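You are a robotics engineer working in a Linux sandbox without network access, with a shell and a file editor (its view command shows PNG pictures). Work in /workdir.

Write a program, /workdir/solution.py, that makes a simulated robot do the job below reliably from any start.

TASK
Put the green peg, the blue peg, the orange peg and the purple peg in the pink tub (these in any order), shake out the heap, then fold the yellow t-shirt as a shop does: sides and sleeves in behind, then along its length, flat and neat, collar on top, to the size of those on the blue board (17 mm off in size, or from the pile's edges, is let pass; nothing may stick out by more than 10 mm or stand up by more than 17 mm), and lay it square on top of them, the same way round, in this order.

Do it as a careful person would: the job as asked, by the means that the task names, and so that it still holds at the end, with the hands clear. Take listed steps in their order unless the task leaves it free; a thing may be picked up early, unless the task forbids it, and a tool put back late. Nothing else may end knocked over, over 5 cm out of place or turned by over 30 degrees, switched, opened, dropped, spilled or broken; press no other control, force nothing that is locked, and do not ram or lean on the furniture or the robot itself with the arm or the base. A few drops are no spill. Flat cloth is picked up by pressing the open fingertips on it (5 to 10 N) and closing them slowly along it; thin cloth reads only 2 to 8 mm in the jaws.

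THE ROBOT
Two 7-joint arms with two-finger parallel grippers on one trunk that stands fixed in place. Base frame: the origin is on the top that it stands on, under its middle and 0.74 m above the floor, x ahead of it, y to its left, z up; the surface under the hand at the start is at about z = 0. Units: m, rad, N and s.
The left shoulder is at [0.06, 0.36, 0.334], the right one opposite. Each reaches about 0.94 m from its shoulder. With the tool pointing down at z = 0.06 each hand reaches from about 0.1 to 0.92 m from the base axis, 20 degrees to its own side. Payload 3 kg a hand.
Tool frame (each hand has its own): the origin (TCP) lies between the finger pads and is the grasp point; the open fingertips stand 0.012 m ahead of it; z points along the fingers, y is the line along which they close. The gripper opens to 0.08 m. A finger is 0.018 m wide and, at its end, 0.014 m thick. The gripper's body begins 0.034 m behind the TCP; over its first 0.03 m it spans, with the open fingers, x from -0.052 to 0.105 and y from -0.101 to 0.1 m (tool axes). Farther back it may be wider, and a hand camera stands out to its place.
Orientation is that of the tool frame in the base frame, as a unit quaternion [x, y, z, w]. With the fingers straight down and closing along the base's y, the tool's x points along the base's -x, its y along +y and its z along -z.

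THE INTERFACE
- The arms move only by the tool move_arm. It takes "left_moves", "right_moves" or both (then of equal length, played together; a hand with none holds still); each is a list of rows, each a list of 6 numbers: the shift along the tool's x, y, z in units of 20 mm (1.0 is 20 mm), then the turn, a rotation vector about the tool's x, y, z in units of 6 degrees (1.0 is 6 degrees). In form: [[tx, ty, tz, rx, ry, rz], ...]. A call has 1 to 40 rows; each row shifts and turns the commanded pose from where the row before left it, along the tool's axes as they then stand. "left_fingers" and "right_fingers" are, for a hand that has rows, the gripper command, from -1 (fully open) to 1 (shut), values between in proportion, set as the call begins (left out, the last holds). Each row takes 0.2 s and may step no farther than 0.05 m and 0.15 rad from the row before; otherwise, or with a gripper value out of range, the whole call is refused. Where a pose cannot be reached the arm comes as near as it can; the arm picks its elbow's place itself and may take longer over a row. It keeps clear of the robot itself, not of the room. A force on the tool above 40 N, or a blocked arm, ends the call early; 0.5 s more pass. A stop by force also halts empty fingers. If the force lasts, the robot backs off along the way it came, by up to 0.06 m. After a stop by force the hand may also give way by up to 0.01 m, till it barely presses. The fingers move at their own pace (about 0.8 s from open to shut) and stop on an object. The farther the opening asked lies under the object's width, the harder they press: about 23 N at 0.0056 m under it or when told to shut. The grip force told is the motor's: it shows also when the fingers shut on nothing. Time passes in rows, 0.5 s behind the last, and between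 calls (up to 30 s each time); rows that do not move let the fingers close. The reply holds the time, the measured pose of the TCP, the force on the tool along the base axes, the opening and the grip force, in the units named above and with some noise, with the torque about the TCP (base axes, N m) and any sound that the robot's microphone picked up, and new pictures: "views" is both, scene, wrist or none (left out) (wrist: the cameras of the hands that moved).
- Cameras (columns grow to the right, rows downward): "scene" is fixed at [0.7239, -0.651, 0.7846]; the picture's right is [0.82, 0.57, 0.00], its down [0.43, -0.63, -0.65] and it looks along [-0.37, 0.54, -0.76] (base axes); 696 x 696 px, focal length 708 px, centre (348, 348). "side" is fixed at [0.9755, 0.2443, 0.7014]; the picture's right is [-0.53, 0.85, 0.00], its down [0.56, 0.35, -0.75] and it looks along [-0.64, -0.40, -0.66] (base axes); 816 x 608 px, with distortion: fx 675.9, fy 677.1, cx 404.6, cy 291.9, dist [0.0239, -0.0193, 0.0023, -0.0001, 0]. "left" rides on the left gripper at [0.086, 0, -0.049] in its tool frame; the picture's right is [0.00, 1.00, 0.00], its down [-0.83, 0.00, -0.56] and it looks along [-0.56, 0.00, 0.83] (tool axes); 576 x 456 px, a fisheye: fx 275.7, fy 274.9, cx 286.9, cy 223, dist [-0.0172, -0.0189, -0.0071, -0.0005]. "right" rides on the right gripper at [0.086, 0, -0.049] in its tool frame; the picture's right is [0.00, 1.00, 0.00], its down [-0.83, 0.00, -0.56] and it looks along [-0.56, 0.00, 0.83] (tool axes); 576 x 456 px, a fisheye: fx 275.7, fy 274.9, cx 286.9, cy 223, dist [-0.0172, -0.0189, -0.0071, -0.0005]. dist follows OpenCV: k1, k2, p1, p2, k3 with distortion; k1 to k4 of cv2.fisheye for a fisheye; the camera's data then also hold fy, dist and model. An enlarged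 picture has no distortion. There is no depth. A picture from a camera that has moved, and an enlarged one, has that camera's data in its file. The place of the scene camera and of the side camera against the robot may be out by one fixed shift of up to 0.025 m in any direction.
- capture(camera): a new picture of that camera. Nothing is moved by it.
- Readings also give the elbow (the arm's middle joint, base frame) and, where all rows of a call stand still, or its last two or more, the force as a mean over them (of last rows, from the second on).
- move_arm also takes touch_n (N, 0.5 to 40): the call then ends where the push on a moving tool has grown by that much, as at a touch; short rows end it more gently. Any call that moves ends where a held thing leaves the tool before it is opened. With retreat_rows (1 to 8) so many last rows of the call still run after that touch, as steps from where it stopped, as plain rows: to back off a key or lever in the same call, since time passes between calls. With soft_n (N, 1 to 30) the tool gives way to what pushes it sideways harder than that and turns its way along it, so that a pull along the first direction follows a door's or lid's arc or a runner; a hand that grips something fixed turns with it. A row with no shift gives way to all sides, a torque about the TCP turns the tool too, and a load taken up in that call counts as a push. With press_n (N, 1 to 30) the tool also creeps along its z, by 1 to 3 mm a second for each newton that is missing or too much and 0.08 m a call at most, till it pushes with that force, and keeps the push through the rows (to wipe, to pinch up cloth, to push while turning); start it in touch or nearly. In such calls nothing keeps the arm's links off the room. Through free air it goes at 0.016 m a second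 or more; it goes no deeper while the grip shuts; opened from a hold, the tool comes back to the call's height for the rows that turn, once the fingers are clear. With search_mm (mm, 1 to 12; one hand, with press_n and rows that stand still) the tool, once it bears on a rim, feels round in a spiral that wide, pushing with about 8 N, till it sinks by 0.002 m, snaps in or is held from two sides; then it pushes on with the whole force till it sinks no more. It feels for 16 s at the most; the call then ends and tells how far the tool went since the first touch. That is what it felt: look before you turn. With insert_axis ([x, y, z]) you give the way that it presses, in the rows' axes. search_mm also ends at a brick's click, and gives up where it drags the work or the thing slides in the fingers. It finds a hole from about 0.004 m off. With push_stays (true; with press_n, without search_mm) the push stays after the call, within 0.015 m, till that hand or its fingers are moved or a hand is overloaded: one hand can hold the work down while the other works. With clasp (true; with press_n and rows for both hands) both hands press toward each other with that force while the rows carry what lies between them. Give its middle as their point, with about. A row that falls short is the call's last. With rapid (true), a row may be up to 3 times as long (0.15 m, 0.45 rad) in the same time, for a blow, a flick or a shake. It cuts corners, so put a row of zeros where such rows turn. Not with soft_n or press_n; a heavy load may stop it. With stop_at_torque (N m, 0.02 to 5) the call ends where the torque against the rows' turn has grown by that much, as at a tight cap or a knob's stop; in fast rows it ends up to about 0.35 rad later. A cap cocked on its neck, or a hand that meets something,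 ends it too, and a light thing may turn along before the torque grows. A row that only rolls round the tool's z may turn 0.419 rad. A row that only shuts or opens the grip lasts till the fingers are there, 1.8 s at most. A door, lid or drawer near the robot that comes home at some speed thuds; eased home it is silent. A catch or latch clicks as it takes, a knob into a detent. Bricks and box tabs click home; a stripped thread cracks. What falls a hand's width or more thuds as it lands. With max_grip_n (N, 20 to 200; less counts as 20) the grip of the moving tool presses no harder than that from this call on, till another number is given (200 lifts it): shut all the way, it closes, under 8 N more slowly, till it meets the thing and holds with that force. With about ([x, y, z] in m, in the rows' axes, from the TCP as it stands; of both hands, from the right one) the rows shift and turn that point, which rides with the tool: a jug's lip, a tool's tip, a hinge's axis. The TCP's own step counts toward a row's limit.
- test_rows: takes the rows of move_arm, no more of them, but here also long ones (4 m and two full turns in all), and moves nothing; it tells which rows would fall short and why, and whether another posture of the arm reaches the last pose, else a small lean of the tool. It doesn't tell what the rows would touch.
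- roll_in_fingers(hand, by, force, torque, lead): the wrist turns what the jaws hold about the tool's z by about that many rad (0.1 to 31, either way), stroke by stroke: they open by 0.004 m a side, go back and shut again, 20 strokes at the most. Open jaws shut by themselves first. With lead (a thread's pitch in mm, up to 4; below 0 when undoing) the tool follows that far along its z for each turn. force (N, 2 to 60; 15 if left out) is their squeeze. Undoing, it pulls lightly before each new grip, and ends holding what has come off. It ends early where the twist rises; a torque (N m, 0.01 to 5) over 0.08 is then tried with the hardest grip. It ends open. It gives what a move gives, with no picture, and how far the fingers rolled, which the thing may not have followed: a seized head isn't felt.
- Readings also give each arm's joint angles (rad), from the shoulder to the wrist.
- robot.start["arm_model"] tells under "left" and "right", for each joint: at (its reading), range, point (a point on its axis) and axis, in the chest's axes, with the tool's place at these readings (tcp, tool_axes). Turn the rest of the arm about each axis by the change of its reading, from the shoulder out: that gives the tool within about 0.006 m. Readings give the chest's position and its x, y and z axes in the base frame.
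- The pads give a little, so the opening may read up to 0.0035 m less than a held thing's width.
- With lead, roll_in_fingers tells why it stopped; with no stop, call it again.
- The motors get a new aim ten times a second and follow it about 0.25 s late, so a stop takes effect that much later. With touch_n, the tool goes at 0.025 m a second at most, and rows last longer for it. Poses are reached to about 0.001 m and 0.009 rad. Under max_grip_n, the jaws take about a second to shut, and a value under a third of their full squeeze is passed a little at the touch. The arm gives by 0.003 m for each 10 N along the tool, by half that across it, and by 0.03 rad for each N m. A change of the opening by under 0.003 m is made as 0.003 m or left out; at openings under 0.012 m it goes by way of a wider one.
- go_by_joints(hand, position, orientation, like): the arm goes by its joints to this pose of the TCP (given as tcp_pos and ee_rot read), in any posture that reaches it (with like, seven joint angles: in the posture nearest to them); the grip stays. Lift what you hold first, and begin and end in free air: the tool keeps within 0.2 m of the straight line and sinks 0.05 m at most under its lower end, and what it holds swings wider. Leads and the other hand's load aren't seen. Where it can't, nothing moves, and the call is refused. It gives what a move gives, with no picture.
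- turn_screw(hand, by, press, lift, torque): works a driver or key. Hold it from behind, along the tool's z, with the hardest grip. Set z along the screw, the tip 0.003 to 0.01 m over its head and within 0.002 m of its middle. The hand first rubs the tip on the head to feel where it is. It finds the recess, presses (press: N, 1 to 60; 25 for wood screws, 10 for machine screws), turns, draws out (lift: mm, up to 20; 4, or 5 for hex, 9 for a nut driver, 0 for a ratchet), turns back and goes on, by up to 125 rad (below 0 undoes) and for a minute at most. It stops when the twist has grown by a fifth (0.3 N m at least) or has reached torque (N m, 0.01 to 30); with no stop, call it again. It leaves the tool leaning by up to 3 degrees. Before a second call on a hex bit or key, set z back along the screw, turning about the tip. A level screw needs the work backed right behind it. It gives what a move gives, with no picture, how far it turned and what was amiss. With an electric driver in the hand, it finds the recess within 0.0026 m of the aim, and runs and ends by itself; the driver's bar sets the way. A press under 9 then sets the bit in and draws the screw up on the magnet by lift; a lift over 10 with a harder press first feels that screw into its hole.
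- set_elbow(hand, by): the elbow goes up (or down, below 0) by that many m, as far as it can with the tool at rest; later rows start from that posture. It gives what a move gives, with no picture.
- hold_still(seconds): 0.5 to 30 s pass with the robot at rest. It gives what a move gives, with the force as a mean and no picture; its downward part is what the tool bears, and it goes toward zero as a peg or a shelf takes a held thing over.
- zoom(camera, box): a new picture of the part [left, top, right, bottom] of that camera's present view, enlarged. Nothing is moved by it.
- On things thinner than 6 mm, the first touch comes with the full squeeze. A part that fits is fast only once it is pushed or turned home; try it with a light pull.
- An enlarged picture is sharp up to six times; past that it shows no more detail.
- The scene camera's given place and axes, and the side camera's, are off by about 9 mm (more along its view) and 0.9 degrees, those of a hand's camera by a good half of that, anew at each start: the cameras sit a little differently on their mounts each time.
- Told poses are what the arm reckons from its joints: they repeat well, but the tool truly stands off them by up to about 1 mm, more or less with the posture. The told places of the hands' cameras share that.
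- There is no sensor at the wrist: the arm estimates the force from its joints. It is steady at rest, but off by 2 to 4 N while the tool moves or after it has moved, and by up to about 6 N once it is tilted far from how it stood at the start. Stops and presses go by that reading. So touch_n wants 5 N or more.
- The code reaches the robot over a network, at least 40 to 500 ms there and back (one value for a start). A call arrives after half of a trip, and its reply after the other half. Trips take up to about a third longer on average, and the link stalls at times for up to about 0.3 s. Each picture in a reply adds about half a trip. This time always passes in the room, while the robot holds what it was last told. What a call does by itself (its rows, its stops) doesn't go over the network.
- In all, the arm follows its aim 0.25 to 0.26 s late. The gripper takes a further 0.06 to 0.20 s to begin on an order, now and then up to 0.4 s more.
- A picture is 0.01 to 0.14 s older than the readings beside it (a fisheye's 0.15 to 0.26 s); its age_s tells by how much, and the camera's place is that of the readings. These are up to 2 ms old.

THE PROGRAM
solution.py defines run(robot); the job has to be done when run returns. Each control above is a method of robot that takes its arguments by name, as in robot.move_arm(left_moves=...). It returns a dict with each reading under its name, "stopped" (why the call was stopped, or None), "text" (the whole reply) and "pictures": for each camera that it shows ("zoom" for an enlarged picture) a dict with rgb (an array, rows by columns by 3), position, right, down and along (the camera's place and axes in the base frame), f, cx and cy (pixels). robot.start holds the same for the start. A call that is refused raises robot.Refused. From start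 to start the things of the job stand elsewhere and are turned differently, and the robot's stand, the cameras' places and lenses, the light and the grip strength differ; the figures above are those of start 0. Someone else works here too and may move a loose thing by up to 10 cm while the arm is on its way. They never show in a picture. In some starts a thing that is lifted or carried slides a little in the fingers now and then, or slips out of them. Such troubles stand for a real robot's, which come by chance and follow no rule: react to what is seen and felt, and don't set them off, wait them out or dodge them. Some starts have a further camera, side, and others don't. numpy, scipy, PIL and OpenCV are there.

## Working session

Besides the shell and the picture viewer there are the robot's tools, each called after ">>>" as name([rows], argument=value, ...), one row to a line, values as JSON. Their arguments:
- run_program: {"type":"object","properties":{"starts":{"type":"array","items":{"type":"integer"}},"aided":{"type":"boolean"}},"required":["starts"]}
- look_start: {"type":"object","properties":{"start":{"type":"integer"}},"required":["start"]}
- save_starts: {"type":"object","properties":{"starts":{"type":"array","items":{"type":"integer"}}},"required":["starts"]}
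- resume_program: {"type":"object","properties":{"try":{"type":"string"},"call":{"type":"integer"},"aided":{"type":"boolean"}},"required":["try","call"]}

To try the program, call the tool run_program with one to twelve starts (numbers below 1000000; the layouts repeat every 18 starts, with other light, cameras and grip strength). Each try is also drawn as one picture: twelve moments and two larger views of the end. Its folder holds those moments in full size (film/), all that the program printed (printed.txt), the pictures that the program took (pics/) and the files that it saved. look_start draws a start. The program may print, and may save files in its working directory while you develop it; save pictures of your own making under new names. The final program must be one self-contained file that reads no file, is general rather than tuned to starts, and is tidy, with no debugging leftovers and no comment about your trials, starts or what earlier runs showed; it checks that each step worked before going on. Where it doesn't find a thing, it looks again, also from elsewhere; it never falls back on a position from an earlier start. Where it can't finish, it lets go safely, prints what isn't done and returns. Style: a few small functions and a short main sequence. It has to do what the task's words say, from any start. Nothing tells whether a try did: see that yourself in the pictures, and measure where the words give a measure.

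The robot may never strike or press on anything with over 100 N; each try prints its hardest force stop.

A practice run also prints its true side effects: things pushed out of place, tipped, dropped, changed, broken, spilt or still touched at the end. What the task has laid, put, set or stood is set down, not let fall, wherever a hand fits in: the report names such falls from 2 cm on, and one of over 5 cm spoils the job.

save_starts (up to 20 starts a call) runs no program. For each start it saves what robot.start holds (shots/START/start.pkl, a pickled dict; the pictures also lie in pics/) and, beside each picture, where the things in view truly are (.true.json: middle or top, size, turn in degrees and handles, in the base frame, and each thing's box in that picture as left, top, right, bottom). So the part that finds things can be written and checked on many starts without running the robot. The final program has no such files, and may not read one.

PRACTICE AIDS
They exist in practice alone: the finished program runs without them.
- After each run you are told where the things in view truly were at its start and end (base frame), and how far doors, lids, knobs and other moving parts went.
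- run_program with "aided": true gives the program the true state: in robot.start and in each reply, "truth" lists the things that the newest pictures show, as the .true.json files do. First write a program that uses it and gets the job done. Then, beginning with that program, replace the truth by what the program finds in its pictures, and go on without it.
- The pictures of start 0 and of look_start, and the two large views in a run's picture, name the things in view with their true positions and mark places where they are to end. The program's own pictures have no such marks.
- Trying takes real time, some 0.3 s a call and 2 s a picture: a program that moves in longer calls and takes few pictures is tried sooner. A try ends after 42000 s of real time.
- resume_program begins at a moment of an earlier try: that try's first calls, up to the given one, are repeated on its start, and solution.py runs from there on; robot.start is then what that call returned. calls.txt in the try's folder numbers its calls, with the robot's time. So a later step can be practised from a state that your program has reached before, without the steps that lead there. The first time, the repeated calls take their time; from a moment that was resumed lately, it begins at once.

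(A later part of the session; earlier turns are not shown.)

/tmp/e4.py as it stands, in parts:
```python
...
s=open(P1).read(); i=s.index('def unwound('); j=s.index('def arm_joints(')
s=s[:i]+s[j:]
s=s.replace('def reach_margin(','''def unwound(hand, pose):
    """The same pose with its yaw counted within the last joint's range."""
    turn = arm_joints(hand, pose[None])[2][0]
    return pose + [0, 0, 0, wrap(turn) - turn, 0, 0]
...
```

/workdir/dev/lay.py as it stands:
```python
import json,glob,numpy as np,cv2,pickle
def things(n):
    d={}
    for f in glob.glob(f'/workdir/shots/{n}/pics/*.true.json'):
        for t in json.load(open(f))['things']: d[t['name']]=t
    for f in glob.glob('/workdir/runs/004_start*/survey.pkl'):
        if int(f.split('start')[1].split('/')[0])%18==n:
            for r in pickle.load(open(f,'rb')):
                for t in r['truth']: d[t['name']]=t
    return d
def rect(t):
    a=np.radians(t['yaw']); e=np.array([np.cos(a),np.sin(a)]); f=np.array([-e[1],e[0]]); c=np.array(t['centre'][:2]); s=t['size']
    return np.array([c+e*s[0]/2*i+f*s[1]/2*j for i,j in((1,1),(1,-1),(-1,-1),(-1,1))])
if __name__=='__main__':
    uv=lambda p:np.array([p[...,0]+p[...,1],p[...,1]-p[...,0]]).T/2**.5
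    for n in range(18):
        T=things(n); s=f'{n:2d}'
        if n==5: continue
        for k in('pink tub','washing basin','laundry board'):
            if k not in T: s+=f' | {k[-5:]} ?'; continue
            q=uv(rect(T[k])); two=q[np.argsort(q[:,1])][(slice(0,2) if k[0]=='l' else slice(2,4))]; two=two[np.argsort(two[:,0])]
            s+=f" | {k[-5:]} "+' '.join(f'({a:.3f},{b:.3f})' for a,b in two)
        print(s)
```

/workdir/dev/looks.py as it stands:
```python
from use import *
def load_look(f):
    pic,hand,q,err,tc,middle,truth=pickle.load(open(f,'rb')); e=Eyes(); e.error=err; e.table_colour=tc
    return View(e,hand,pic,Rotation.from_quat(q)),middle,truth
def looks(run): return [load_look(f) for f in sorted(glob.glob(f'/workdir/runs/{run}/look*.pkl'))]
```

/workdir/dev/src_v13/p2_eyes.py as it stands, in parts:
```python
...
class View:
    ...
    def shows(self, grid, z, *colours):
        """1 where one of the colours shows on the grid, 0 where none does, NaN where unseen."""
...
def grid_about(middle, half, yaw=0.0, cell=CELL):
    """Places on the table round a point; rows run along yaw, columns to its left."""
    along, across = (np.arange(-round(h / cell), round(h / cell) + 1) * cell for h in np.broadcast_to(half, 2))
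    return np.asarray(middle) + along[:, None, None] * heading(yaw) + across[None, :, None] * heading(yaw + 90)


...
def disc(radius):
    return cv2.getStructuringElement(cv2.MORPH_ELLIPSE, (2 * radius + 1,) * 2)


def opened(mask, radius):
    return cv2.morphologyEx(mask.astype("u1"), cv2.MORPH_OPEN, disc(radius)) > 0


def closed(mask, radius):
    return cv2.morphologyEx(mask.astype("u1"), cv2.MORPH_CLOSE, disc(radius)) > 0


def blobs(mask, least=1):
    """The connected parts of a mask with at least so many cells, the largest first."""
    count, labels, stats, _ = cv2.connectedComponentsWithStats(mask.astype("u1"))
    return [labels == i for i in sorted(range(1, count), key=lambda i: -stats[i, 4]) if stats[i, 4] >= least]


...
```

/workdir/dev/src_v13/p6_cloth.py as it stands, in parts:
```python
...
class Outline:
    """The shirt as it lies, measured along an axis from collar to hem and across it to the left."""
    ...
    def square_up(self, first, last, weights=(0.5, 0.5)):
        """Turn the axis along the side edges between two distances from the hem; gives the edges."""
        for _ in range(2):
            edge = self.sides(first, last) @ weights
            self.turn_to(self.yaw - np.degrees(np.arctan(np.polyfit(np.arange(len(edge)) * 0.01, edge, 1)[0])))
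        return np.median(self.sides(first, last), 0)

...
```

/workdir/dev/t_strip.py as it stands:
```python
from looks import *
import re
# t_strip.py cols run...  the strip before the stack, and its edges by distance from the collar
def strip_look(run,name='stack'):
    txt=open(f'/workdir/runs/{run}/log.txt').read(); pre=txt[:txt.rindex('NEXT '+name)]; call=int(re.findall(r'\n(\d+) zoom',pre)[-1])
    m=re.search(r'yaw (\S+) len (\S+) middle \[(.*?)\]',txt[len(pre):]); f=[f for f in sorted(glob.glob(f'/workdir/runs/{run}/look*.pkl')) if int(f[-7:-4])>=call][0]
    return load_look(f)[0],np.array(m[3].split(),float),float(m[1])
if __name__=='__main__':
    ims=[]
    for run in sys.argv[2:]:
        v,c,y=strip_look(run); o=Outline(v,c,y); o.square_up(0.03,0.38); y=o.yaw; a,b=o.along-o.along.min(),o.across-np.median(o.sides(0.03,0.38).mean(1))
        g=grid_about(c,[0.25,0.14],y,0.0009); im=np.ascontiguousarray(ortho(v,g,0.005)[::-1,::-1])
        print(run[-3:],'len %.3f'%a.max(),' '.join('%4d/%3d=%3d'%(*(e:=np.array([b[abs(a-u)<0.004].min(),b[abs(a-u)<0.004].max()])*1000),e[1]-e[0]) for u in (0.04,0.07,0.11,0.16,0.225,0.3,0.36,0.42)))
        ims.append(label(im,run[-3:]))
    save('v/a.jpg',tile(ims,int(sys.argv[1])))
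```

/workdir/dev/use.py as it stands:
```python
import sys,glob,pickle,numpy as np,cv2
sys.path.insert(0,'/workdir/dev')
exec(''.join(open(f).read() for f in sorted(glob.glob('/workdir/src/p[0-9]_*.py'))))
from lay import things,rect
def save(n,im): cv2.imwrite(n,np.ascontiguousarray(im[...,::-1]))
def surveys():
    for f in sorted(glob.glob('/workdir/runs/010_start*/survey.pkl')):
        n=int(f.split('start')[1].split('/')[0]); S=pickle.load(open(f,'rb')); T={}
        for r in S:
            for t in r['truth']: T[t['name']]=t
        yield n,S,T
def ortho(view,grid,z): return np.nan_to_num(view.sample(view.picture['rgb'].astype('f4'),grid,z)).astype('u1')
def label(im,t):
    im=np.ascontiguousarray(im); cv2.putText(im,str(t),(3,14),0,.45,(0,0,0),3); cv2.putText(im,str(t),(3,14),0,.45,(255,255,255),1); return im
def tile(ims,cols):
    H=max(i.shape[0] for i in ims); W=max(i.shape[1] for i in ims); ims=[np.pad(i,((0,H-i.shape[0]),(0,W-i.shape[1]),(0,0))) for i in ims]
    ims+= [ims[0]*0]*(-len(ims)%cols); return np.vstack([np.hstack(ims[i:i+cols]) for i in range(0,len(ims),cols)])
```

```bash
cd /workdir; cat dev/t_st.py; cat dev/r4.py; cat dev/t_d5.py; cat dev/sheet.py
```

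```text
from looks import *
import re
def hmap(run,i):
    F=sorted(glob.glob(f'/workdir/runs/{run}/st*.pkl')); A,B=(load_look(f)[0] for f in F[2*i:2*i+2]); t=load_look(F[2*i])[2]
    c,y=eval(re.findall(r'TRUE (\(.*\))',open(f'/workdir/runs/{run}/log.txt').read())[-1]); y-=90; c=np.array(c[:2])
    g=grid_about(c,0.15,y,0.001); Z=np.arange(0.0,0.105,0.001); S=[]
    hp=lambda v:(lambda a:cv2.GaussianBlur(a,(0,0),1.5)-cv2.GaussianBlur(a,(0,0),8))(v.grey.astype('f4')); a,b=hp(A),hp(B); bl=lambda x:cv2.GaussianBlur(x,(0,0),4)
    for z in Z:
        p,q=np.nan_to_num(A.sample(a,g,z)),np.nan_to_num(B.sample(b,g,z)); S.append(bl(p*q)/np.sqrt(bl(p*p)*bl(q*q)+1e-12))
    S=np.array(S); H=Z[S.argmax(0)]; H=ndimage.median_filter(H,7); return H,S.max(0),g,t,A
ims=[]
for spec in sys.argv[1:]:
    run,sel=spec.split(':')
    for i in map(int,sel.split(',')):
        H,Q,g,t,A=hmap(run,i); im=cv2.applyColorMap((np.clip((H-0.05)/0.045,0,1)*255).astype('u1'),cv2.COLORMAP_JET)[...,::-1].copy(); im[Q<0.4]=60
        im=cv2.resize(np.ascontiguousarray(im[::-1,::-1]),(450,450),interpolation=cv2.INTER_NEAREST); cv2.rectangle(im,(int(225-94.5*1.5),int(225-114.5*1.5)),(int(225+94.5*1.5),int(225+114.5*1.5)),(255,255,255),1)
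        ims.append(label(im,f"{run[:3]}:{i} top {t.get('top_z')}")); core=H[45:256,70:231]; print(run,i,'pct 5/50/95/99.5',np.percentile(core,[5,50,95,99.5]),'table',np.median(H[100:200,:15]))
        print((H[260:39:-20,230:69:-20]*1000).round().astype(int))
save('v/b.jpg',tile(ims,3))

# resume helpers
def load_look(f):
    pic, hand, q, err, tc, middle, truth = pickle.load(open(f, 'rb')); e = Eyes(); e.error = err; e.table_colour = tc
    return View(e, hand, pic, Rotation.from_quat(q)), middle, truth
def restore(robot, run):
    import glob
    txt = open(f'/workdir/runs/{run}/log.txt').read(); pre = txt[:txt.rindex('NEXT stack')]; call = int(re.findall(r'\n(\d+) zoom', pre)[-1])
    v, m, _ = load_look([f for f in sorted(glob.glob(f'/workdir/runs/{run}/look*.pkl')) if int(f[-7:-4]) >= call][0])
    s = Outline(v, m, float(re.findall(r'NEXT stack yaw (\S+)', txt)[-1]))
    q = re.findall(r'PILE \[(.*?)\] \[(.*?)\] (\S+)', txt[:txt.index('PLAN', txt.rindex('NEXT stack'))])[-1]
    p = Pile.__new__(Pile); p.middle, p.size, p.yaw = np.array(q[0].split(), float), np.array(q[1].split(), float), float(q[2])
    t = Table.__new__(Table); t.height = t.without_pile = np.zeros(TABLE.shape[:2]); t.room = t.height + 0.1; t.set_pile(p)
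    work = Work(robot); work.eyes, work.arms.table, work.pile = v.eyes, t, p
    log('NEXT stack yaw %.1f' % s.yaw); log('   PILE', p.middle.round(4), p.size.round(4), p.yaw, 'TRUE')
    return work, s
def report(work, name):
    t = shirt_truth(work.arms.state); L, R = (work.arms.pose(h) for h in HANDS)
    if not t: return print(name, 'not seen')
    v = heading(work.pile.yaw + 90); c = work.pile.middle; f = lambda p: int(1000 * (np.array(p[:2]) - c) @ v); n = f(t['neck']); o = [f(p) for p in t['own_corners']]
    print(name, 'hands', f(L), f(R), 'neck', n, 'cuffs', o[2], o[3], 'hem', o[0], o[1], 'ext', min(map(f, t['corners'])), max(map(f, t['corners'])), 'z', [p[2] for p in t['own_corners']], t['neck'][2])
def final(work):
    pile = work.pile; c, y = pile.middle, pile.yaw; ax = heading(np.array([y, y + 90]))
    s = Outline(work.look(pile.middle, 0.2, 0.42), pile.middle, y, pile.top + 0.016); u, v = s.along - c @ ax[0], s.across - c @ ax[1]
    print('FINAL top', DEV['truth']['top_z'], 'u %d %d' % (1000 * u.min(), 1000 * u.max()), 'v', ' '.join('%d/%d' % (1000 * v[abs(u - a) < .004].max(), 1000 * v[abs(u - a) < .004].min()) for a in (-.075, -.04, 0, .04, .08)),
          'neck', (1000 * ax @ (np.array(DEV['truth']['neck'][:2]) - c)).round())
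def dips(ways): return crease_dip(ways['left'][[7, 9, 10, 11, 12, 13, 14]], ways['left'][1]).round().tolist()
def grab(work, ways, gap=0.055):
    arms = work.arms; DEV['shots'] = False
    nip(arms, {"left": ways["left"][1].copy()}, gap, WITH_SIDES)
    arms.follow(part(ways, 2, 4))
    nip(arms, {"right": ways["right"][4].copy()}, gap, WITH_SIDES)
    print('grips', arms.opening('left'), arms.opening('right'))
from t_d4 import *
from t_cr import crease
import use

for k,v in K.items():
    if k.isupper(): setattr(use,k,v)
def case(n):
    import os
    f=f'/tmp/case{n}.pkl'
    if n>17: return real(n)
    pile,tab=layout(n); return strip_of(n,tab),pile,tab
def show(p,strip,pile,tab):
    L,R=p.ways['left'],p.ways['right']; I=interpolate(p.ways); M=margins(tab,I); k=np.unravel_index(M.argmin(),M.shape)
    print('   lack %.3f cost %4.0f'%(p.lack,p.cost),['apart','Lreach','Lbody','Lhead','Rreach','Rbody','Rhead'][k[1]].ljust(6),'%2d/%d'%(k[0],len(M)),'L'+rel(L[1],strip.yaw,1)[3],
       ' '.join('%3d/%3d/%3d|'%crease(L[i],pile.yaw if i>7 else strip.yaw,L[1],strip.yaw,1) for i in (7,9,10,11,12,13,14)),
       'R'+rel(R[4],strip.yaw,-1)[3],' '.join('%d/%d'%crease(R[i],pile.yaw,R[4],strip.yaw,-1)[:2] for i in (9,11,12,13,14)),flush=True)
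if __name__=='__main__':
  for n in [int(a) for a in sys.argv[1:] if a.isdigit()]:
    strip,pile,tab=case(n)
    t=time.time(); P=list(stack_plans(tab,strip,pile)); print(n,len(P),'plans %.0f s'%(time.time()-t),'base',((SHOULDER['left'][:2]-pile.middle)@heading(np.array([pile.yaw,pile.yaw+90])).T).round(3),'yaw %.0f'%pile.yaw)
    for p in [p for p in P if p.lack<0.008][:K.get('show',3)]: show(p,strip,pile,tab)
import sys,cv2,numpy as np,glob,os
# usage: sheet.py out cols height files...
out,cols,H=sys.argv[1],int(sys.argv[2]),int(sys.argv[3]); ims=[]
for f in sys.argv[4:]:
    im=cv2.imread(f)
    if im is None: print('missing',f); continue
    im=cv2.resize(im,(int(im.shape[1]*H/im.shape[0]),H),interpolation=cv2.INTER_AREA)
    p=f.split('/'); lab=(p[-3].split('_')[0]+' ' if len(p)>2 and p[-2] in('pics','film') else (p[-2]+' ' if len(p)>1 else ''))+p[-1][:-4]
    cv2.putText(im,lab,(3,14),0,.45,(0,0,0),3); cv2.putText(im,lab,(3,14),0,.45,(255,255,255),1); ims.append(im)
rows=[np.hstack(ims[i:i+cols]) for i in range(0,len(ims),cols)]
W=max(r.shape[1] for r in rows)
cv2.imwrite(out,np.vstack([np.pad(r,((0,0),(0,W-r.shape[1]),(0,0))) for r in rows]),[1,90])
```

```bash
cd /workdir/dev; ls ../runs/033_start330/film ../runs/033_start332/pics | tail -45; python3 - <<'E'
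import cv2,glob
for f in sorted(glob.glob('/workdir/runs/033_start330/film/*'))[-3:]: print(f,cv2.imread(f).shape)
E
```

```text
133_left.png
133_right.json
133_right.png
133_scene.json
133_scene.png
135_right.json
135_right.png
135_scene.json
135_scene.png
136_right.json
136_right.png
136_scene.json
136_scene.png
137_left.json
137_left.png
137_right.json
137_right.png
137_scene.json
137_scene.png
138_left.json
138_left.png
138_right.json
138_right.png
138_scene.json
138_scene.png
139_left.json
139_left.png
139_right.json
139_right.png
139_scene.json
139_scene.png
150_left.json
150_left.png
150_right.json
150_right.png
152_left.json
152_left.png
152_right.json
152_right.png
154_left.json
154_left.png
154_right.json
154_right.png
155_zoom.json
155_zoom.png
/workdir/runs/033_start330/film/09_293s.png (400, 640, 3)
/workdir/runs/033_start330/film/10_308s.png (400, 640, 3)
/workdir/runs/033_start330/film/11_358s.png (400, 640, 3)
```

```bash
cd /workdir/dev; F=""; for s in 330 332 328 324; do F="$F $(ls ../runs/033_start$s/pics/*_scene.png | tail -3)"; done; python3 sheet.py v/a.jpg 3 520 $F; cat use.py | head -40
```

```text
import sys,glob,pickle,numpy as np,cv2
sys.path.insert(0,'/workdir/dev')
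exec(''.join(open(f).read() for f in sorted(glob.glob('/workdir/src/p[0-9]_*.py'))))
from lay import things,rect
def save(n,im): cv2.imwrite(n,np.ascontiguousarray(im[...,::-1]))
def surveys():
    for f in sorted(glob.glob('/workdir/runs/010_start*/survey.pkl')):
        n=int(f.split('start')[1].split('/')[0]); S=pickle.load(open(f,'rb')); T={}
        for r in S:
            for t in r['truth']: T[t['name']]=t
        yield n,S,T
def ortho(view,grid,z): return np.nan_to_num(view.sample(view.picture['rgb'].astype('f4'),grid,z)).astype('u1')
def label(im,t):
    im=np.ascontiguousarray(im); cv2.putText(im,str(t),(3,14),0,.45,(0,0,0),3); cv2.putText(im,str(t),(3,14),0,.45,(255,255,255),1); return im
def tile(ims,cols):
    H=max(i.shape[0] for i in ims); W=max(i.shape[1] for i in ims); ims=[np.pad(i,((0,H-i.shape[0]),(0,W-i.shape[1]),(0,0))) for i in ims]
    ims+= [ims[0]*0]*(-len(ims)%cols); return np.vstack([np.hstack(ims[i:i+cols]) for i in range(0,len(ims),cols)])
```

View /workdir/dev/v/a.jpg

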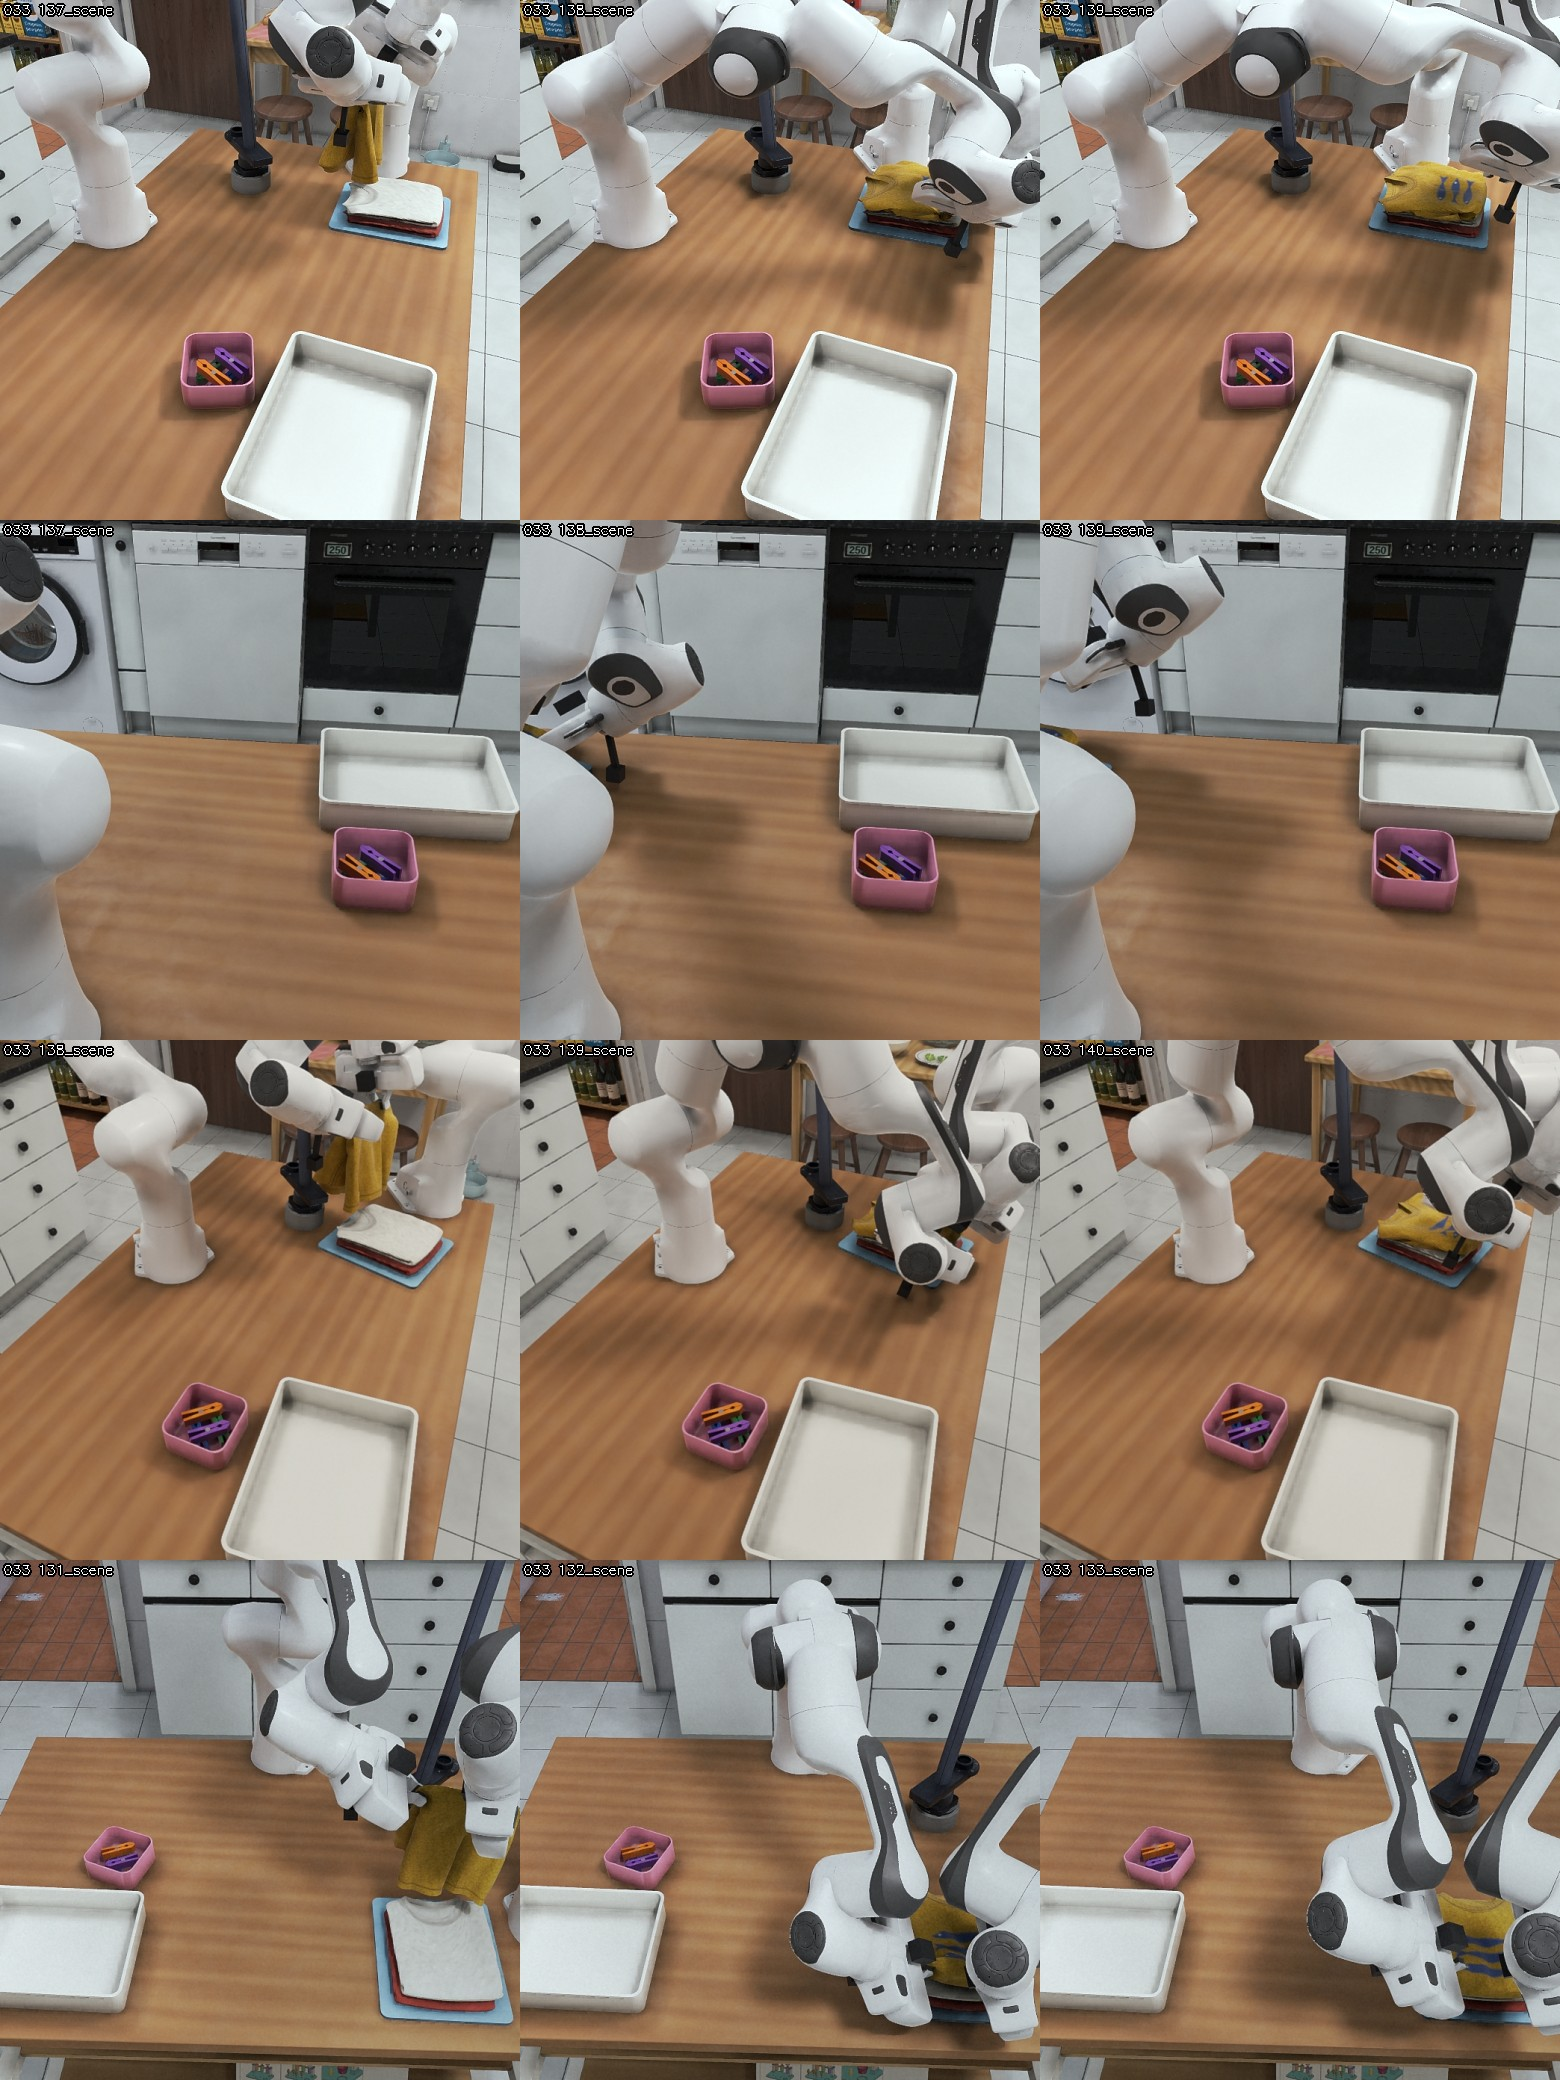

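```bash
cd /workdir/dev; python3 - <<'E'
import cv2,glob,numpy as np
ims=[]
for d in sorted(glob.glob('/workdir/runs/033_*')):
    im=cv2.imread(d+'/film.png'); 
    if not ims: print(im.shape)
    f=sorted(glob.glob(d+'/film/*'))[-1]; im=cv2.imread(f); h=cv2.cvtColor(im,cv2.COLOR_BGR2HSV)
    m=((h[...,0]>19)&(h[...,0]<32)&(h[...,1]>150)&(h[...,2]>80)).astype('u1'); n,l,s,c=cv2.connectedComponentsWithStats(m); i=1+s[1:,4].argmax(); x,y=c[i].astype(int)
    p=cv2.copyMakeBorder(im,100,100,100,100,0)[y+100-45:y+100+55,x+100-70:x+100+70]; p=cv2.resize(p,None,fx=3.2,fy=3.2,interpolation=cv2.INTER_CUBIC); cv2.putText(p,d[-3:],(3,14),0,.5,(255,255,255),1); ims.append(p)
cv2.imwrite('v/a.jpg',np.vstack([np.hstack(ims[i:i+4]) for i in (0,4,8)]))
E
```

```text
(1000, 1280, 3)Traceback (most recent call last):
  File "<stdin>", line 7, in <module>
ValueError: attempt to get argmax of an empty sequence
```

View /workdir/dev/v/a.jpg

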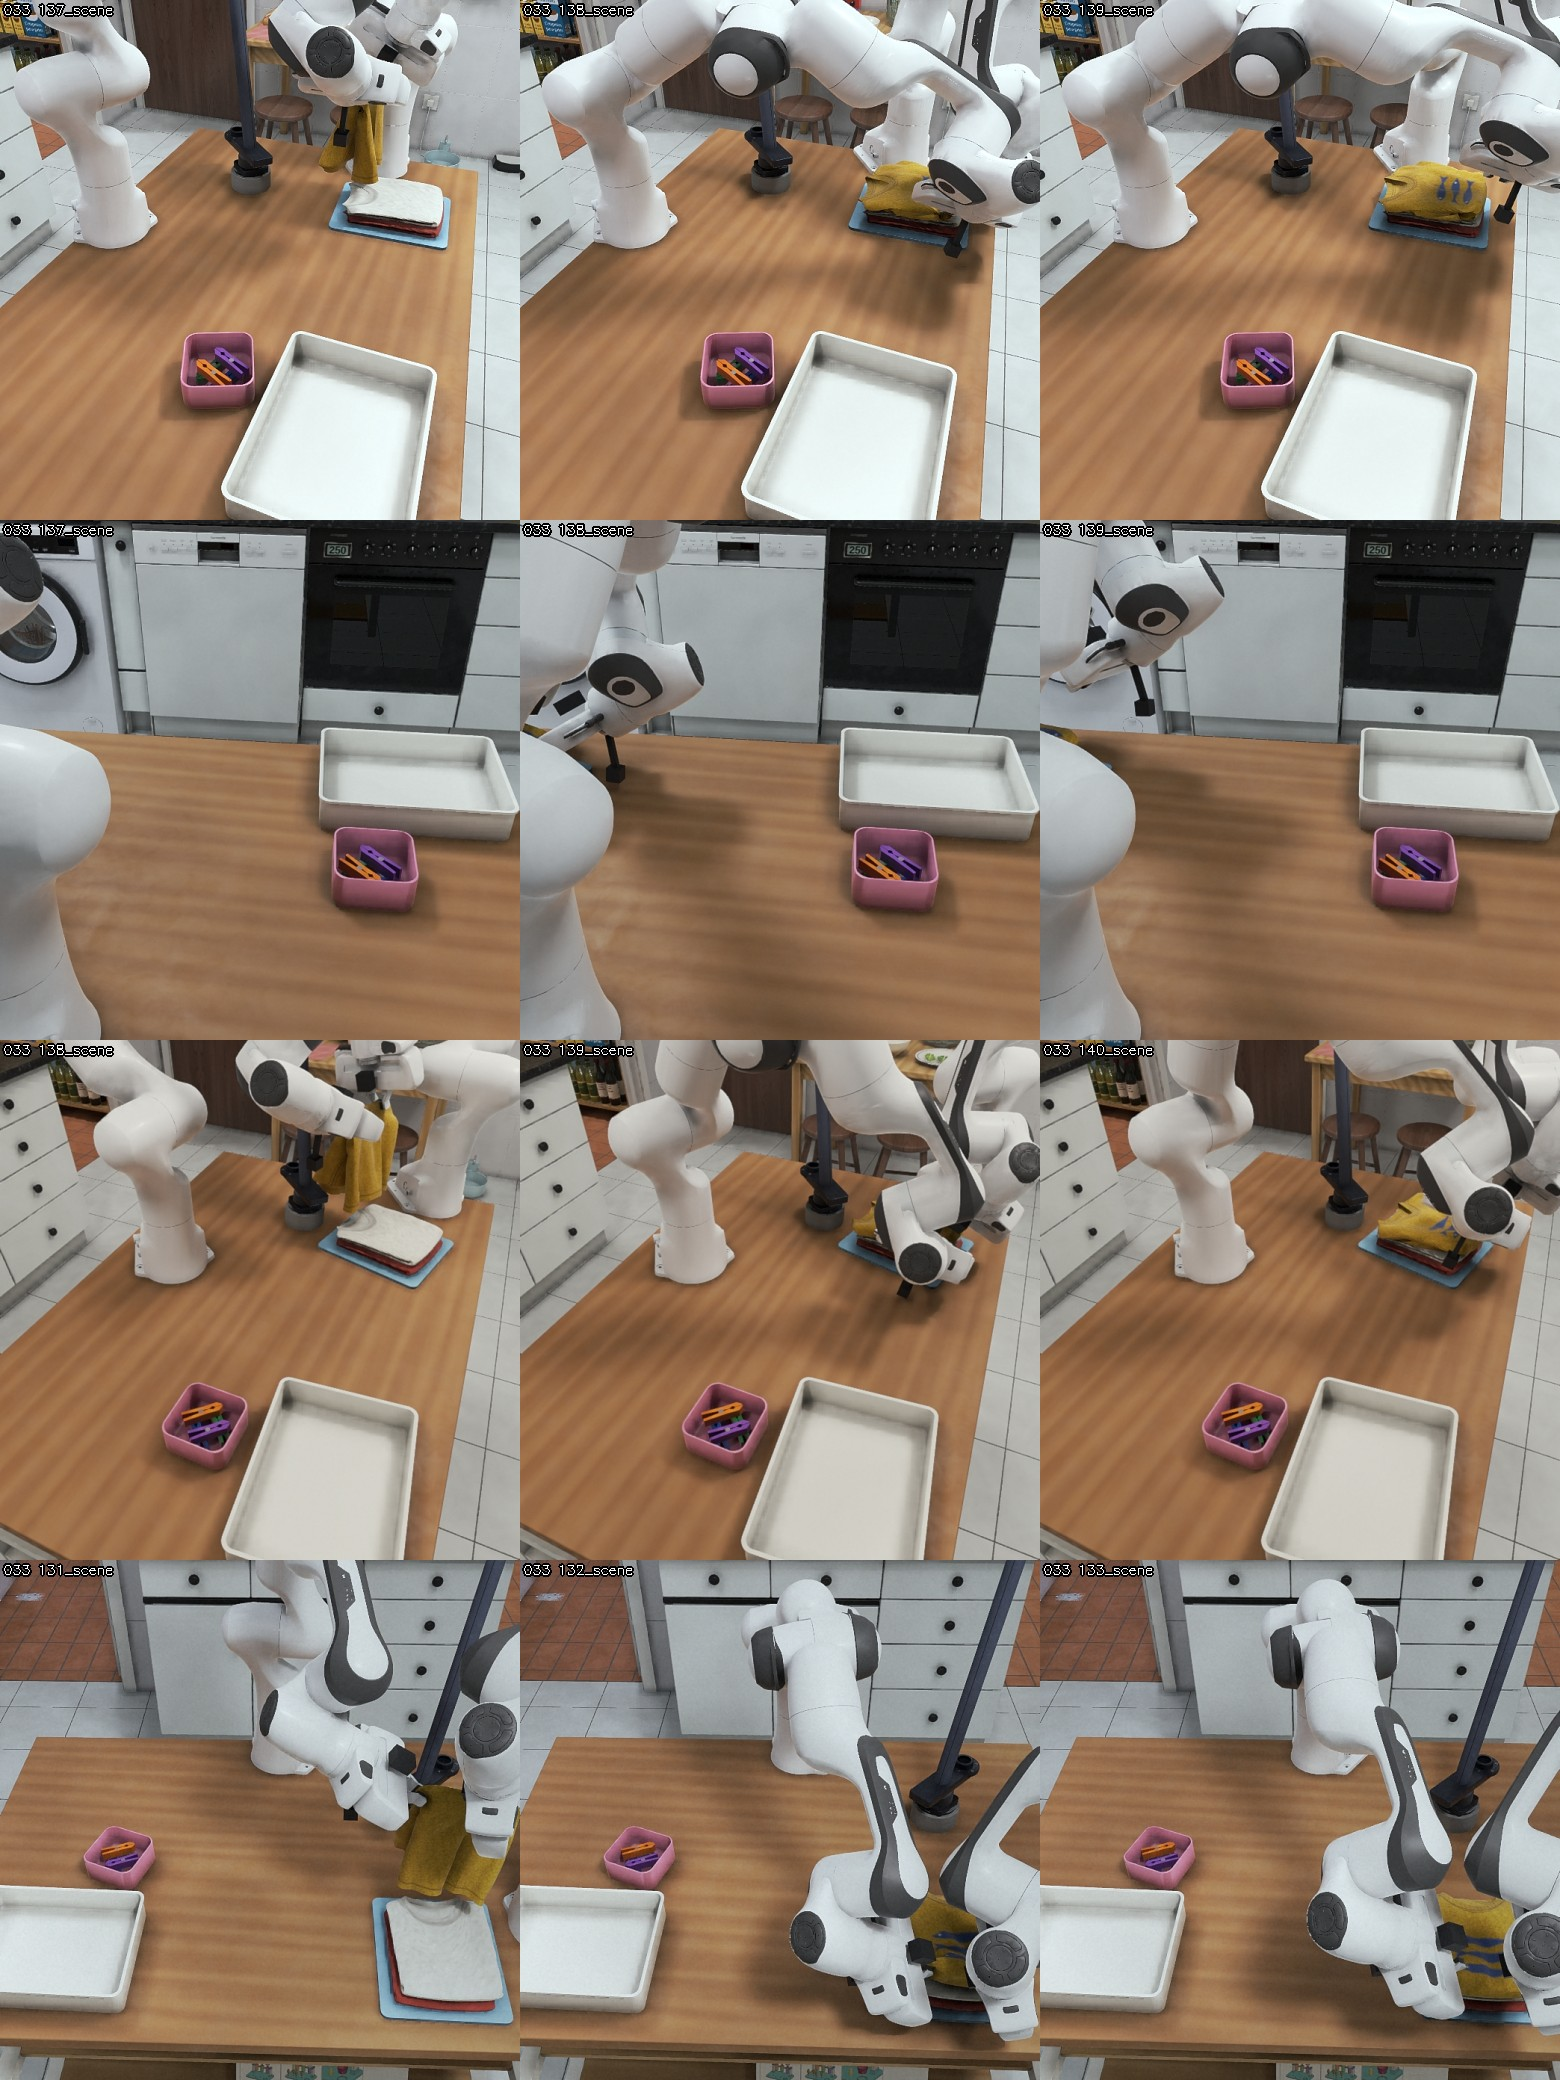

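```bash
cd /workdir/dev; python3 - <<'E'
import cv2,glob,numpy as np
ims=[cv2.imread(f'/workdir/runs/033_start{s}/film.png')[600:] for s in (330,341)]
cv2.imwrite('v/a.jpg',np.vstack(ims),[1,92])
E
```

```text
(no output)
```

View /workdir/dev/v/a.jpg

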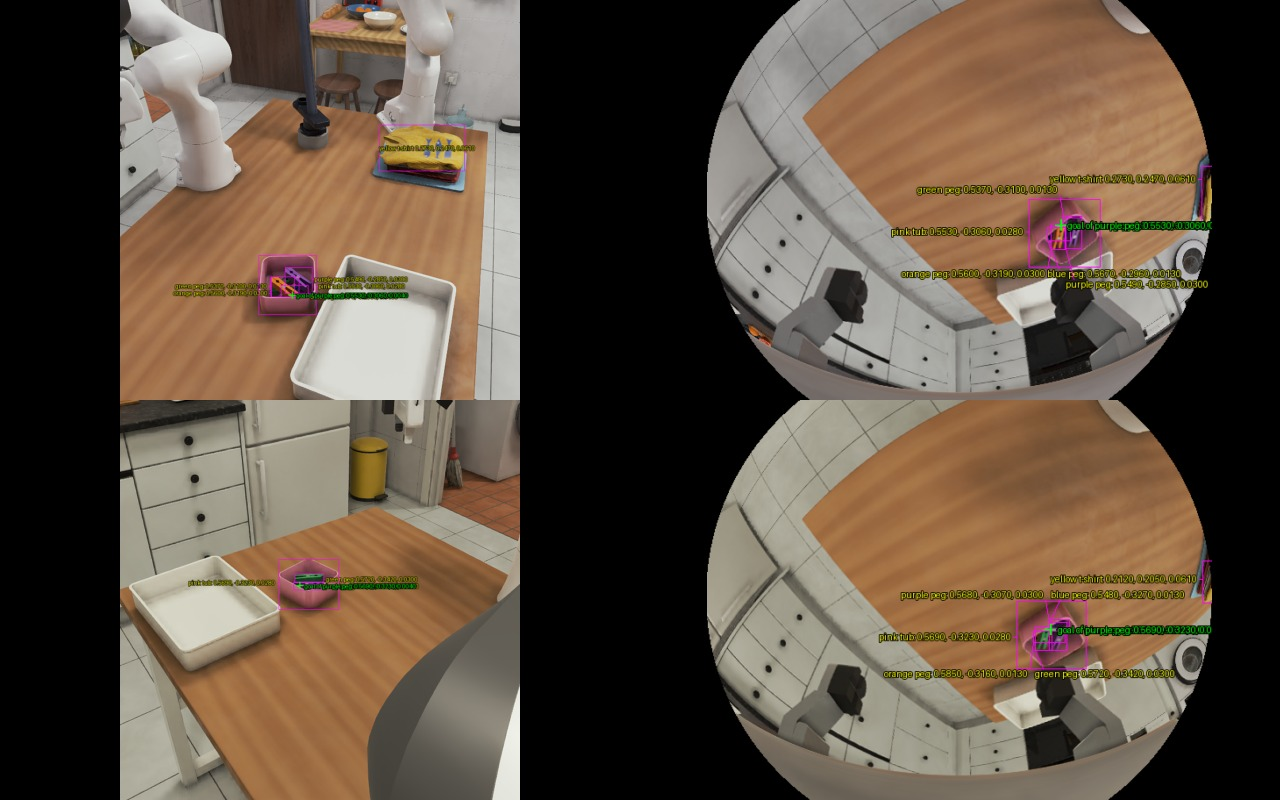

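```bash
cd /workdir/dev; export OMP_NUM_THREADS=1; cat > t_fold.py <<'E'
from t_strip import *
# widths at hem/mid for flat, one-side, strip; and edges from the fish's centre line
def fish(v,c,y,z=0.005):
    g=grid_about(c,0.3,y); Y=ndimage.binary_fill_holes(closed(blobs(opened(v.shows(g,z,'yellow')==1,1))[0],3)); m=opened(v.shows(g,z,'yellow')==0,0)&(cv2.erode(Y.astype('u1'),disc(2))>0)
    m=np.any(blobs(m,100)[:3],0); return g[m]
def collar(o,near):
    pts=[]
    for s in (-1,1):
        m=(s*(o.across-near)>0.02)&(s*(o.across-near)<0.09); a=o.along[m]; pts.append(o.across[m][a<a.min()+0.003].mean())
    return np.mean(pts),pts[1]-pts[0]
if __name__=='__main__':
  T=[]
  for run in sys.argv[1:]:
    row=[]
    for name in ('fold_first_side','fold_second_side','stack'):
        v,c,y=strip_look(run,name); o=Outline(v,c,y); o.square_up(0.03,0.2); F=fish(v,c,o.yaw)@o.axes.T; f=np.mean(np.percentile(F[:,1],[1,99])); fa=F[:,0].mean(); cc,cw=collar(o,f)
        band=lambda u:(lambda b:np.array([b.max(),b.min()]))(o.across[abs(o.along-u)<0.004]); hem=np.percentile(o.along,99.5); top=o.along.min()
        row+=[np.ptp(band(hem-0.03)),np.ptp(band(hem-0.2)),*(band(top+0.235)-f),*(band(top+0.06)-cc)]
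    T.append(np.array(row)*1000); print(run[-3:],' | '.join('hem %3d mid %3d  fish %3d %4d collar %3d %4d'%tuple(r) for r in T[-1].round().reshape(3,-1)))
  print('avg',' | '.join('hem %3d mid %3d  fish %3d %4d collar %3d %4d'%tuple(r) for r in np.mean(T,0).round().reshape(3,-1)))
E
R=$(ls ../runs | grep 033_); python3 t_fold.py $R; grep -h PILE ../runs/033_*/log.txt | awk 'NR%3==0'
```

```text
324 hem 316 mid 322  fish 165 -157 collar 166 -174 | hem 252 mid 254  fish  94 -164 collar  96 -182 | hem 174 mid 174  fish  97  -77 collar 104  -70
325 hem 318 mid 324  fish 165 -159 collar 144 -164 | hem 244 mid 248  fish  85 -163 collar  91 -181 | hem 172 mid 172  fish  93  -79 collar  93  -75
327 hem 316 mid 320  fish 165 -155 collar 166 -154 | hem 246 mid 256  fish  92 -164 collar 105 -171 | hem 182 mid 174  fish 100  -74 collar 102  -68
328 hem 320 mid 324  fish 164 -160 collar 153 -161 | hem 246 mid 254  fish  91 -165 collar  91 -171 | hem 170 mid 178  fish  98  -82 collar  96  -80
330 hem 318 mid 324  fish 166 -158 collar 165 -175 | hem 254 mid 252  fish  91 -161 collar  99 -189 | hem 178 mid 182  fish 103  -79 collar 103  -79
331 hem 320 mid 324  fish 163 -159 collar 147 -171 | hem 248 mid 248  fish  88 -160 collar  98 -180 | hem 174 mid 168  fish  93  -75 collar  98  -76
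332 hem 322 mid 324  fish 167 -157 collar 178 -170 | hem 254 mid 256  fish  94 -162 collar  92 -180 | hem 180 mid 184  fish 102  -80 collar 101  -81
333 hem 314 mid 326  fish 165 -161 collar 150 -174 | hem 240 mid 242  fish  81 -161 collar  92 -190 | hem 182 mid 168  fish  92  -76 collar  99  -77
335 hem 324 mid 324  fish 164 -160 collar 176 -178 | hem 248 mid 246  fish  82 -164 collar  84 -184 | hem 172 mid 174  fish  86  -86 collar  90  -88
336 hem 324 mid 326  fish 166 -160 collar 162 -172 | hem 258 mid 254  fish  92 -162 collar  97 -183 | hem 180 mid 174  fish  96  -76 collar 104  -78
338 hem 316 mid 326  fish 164 -158 collar 165 -177 | hem 254 mid 250  fish  91 -161 collar  84 -178 | hem 174 mid 174  fish  93  -79 collar  89  -87
341 hem 326 mid 328  fish 168 -160 collar 178 -172 | hem 248 mid 248  fish  86 -162 collar  93 -177 | hem 178 mid 174  fish  93  -79 collar  94  -80
avg hem 320 mid 324  fish 165 -159 collar 162 -170 | hem 249 mid 251  fish  89 -162 collar  94 -180 | hem 176 mid 175  fish  96  -79 collar  98  -78
   PILE [0.2621 0.2595] [0.228 0.188] 43.3 TRUE None
   PILE [0.2083 0.2182] [0.228 0.188] 61.4 TRUE None
   PILE [0.1685 0.1559] [0.226 0.186] 27.5 TRUE None
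   PILE [0.1736 0.1378] [0.228 0.188] 30.0 TRUE None
   PILE [0.2659 0.2424] [0.228 0.19 ] 46.4 TRUE None
   PILE [0.2674 0.2391] [0.226 0.188] 41.8 TRUE None
   PILE [0.1695 0.1516] [0.228 0.19 ] 25.6 TRUE None
   PILE [0.2602 0.2785] [0.228  0.1886] 47.1 TRUE None
   PILE [0.2154 0.2018] [0.228 0.188] 69.9 TRUE None
   PILE [0.2266 0.2011] [0.228 0.188] 41.5 TRUE None
   PILE [0.1771 0.1811] [0.23 0.19] 42.6 TRUE None
   PILE [0.2043 0.2009] [0.228 0.188] 22.2 TRUE None
```

```bash
cd /workdir; cat dev/t_d4.py | head -40; cat dev/ed.py; nproc; uptime
```

```text
from t_d2 import *
def real(start):
    run=[r for r in sorted(glob.glob(f'/workdir/runs/0*_start{start}')) if 'NEXT stack' in open(r+'/log.txt').read()][0]; txt=open(run+'/log.txt').read(); pre=txt[:txt.rindex('NEXT stack')]; call=int(re.findall(r'\n(\d+) zoom',pre)[-1])
    v,m,t=load_look([f for f in sorted(glob.glob(run+'/look*.pkl')) if int(f[-7:-4])>=call][0]); y=float(re.findall(r'NEXT stack yaw (\S+)',txt)[-1]); s=Outline(v,m,y)
    p=re.findall(r'PILE \[(.*?)\] \[(.*?)\] (\S+)',txt[:txt.index('PLAN',txt.rindex('NEXT stack'))])[-1]
    pile,tab=layout(start%18 if start%18 in LAYOUTS else 0)
    if start%18 not in LAYOUTS or start%18==5: tab.height=tab.height*0
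    pile.middle,pile.yaw=np.array(p[0].split(),float),float(p[2]); tab.without_pile=tab.height; tab.set_pile(pile); return s,pile,tab
if __name__=='__main__':
  for n in [int(a) for a in sys.argv[1:] if a.isdigit()]:
    if n>17: strip,pile,tab=real(n)
    else: pile,tab=layout(n); strip=strip_of(n,tab)
    t=time.time(); P=list(stack_plans(tab,strip,pile)); print(n,len(P),'plans %.0f s'%(time.time()-t),'base',((SHOULDER['left'][:2]-pile.middle)@heading(np.array([pile.yaw,pile.yaw+90])).T).round(3))
    for p in [p for p in P if p.lack<0.008][:K.get('show',3)]:
        L,R=p.ways['left'],p.ways['right']; I=interpolate(p.ways); M=margins(tab,I); k=np.unravel_index(M.argmin(),M.shape)
        print('   lack %.3f cost %4.0f'%(p.lack,p.cost),['apart','Lreach','Lbody','Lhead','Rreach','Rbody','Rhead'][k[1]].ljust(6),'%d/%d'%(k[0],len(M)),
      'L'+rel(L[1],strip.yaw,1)[3],'%d'%(rel(L[1],strip.yaw,1)[1]),' '.join('%d(%d/%d/%d)'%(tau(q,pile.yaw,L[1],strip.yaw,1),*rel(q,pile.yaw,1)[:3]) for q in L[9:16]),
      ' R'+rel(R[4],strip.yaw,-1)[3],'%d'%rel(R[4],strip.yaw,-1)[1],' '.join('%d/%d'%(tau(q,pile.yaw,R[4],strip.yaw,-1),rel(q,pile.yaw,-1)[2]) for q in R[[10,12,14]]),flush=True)
import os; os.chdir('/workdir')
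def sub(f,a,b,c=1):
    s=open(f).read(); assert a in s,(f,a); open(f,'w').write(s.replace(a,b,c))
def between(f,a,b,new):
    s=open(f).read(); i=s.index(a); j=s.index(b,i) if b else len(s); open(f,'w').write(s[:i]+new+s[j:])
P1,P2,P3,P4,P5,P6='src/p1_core.py','src/p2_eyes.py','src/p3_things.py','src/p4_work.py','src/p5_pegs.py','src/p6_cloth.py'
def rep(f,a,b):
    s=open(f).read(); assert s.count(a)==1,(a,s.count(a)); open(f,'w').write(s.replace(a,b))
def span(f,a,b,new):
    s=open(f).read(); i=s.index(a); j=s.index(b,i) if b else len(s); open(f,'w').write(s[:i]+new+s[j:])
2
 04:03:10 up  3:10,  0 users,  load average: 0.08, 0.02, 0.05
```

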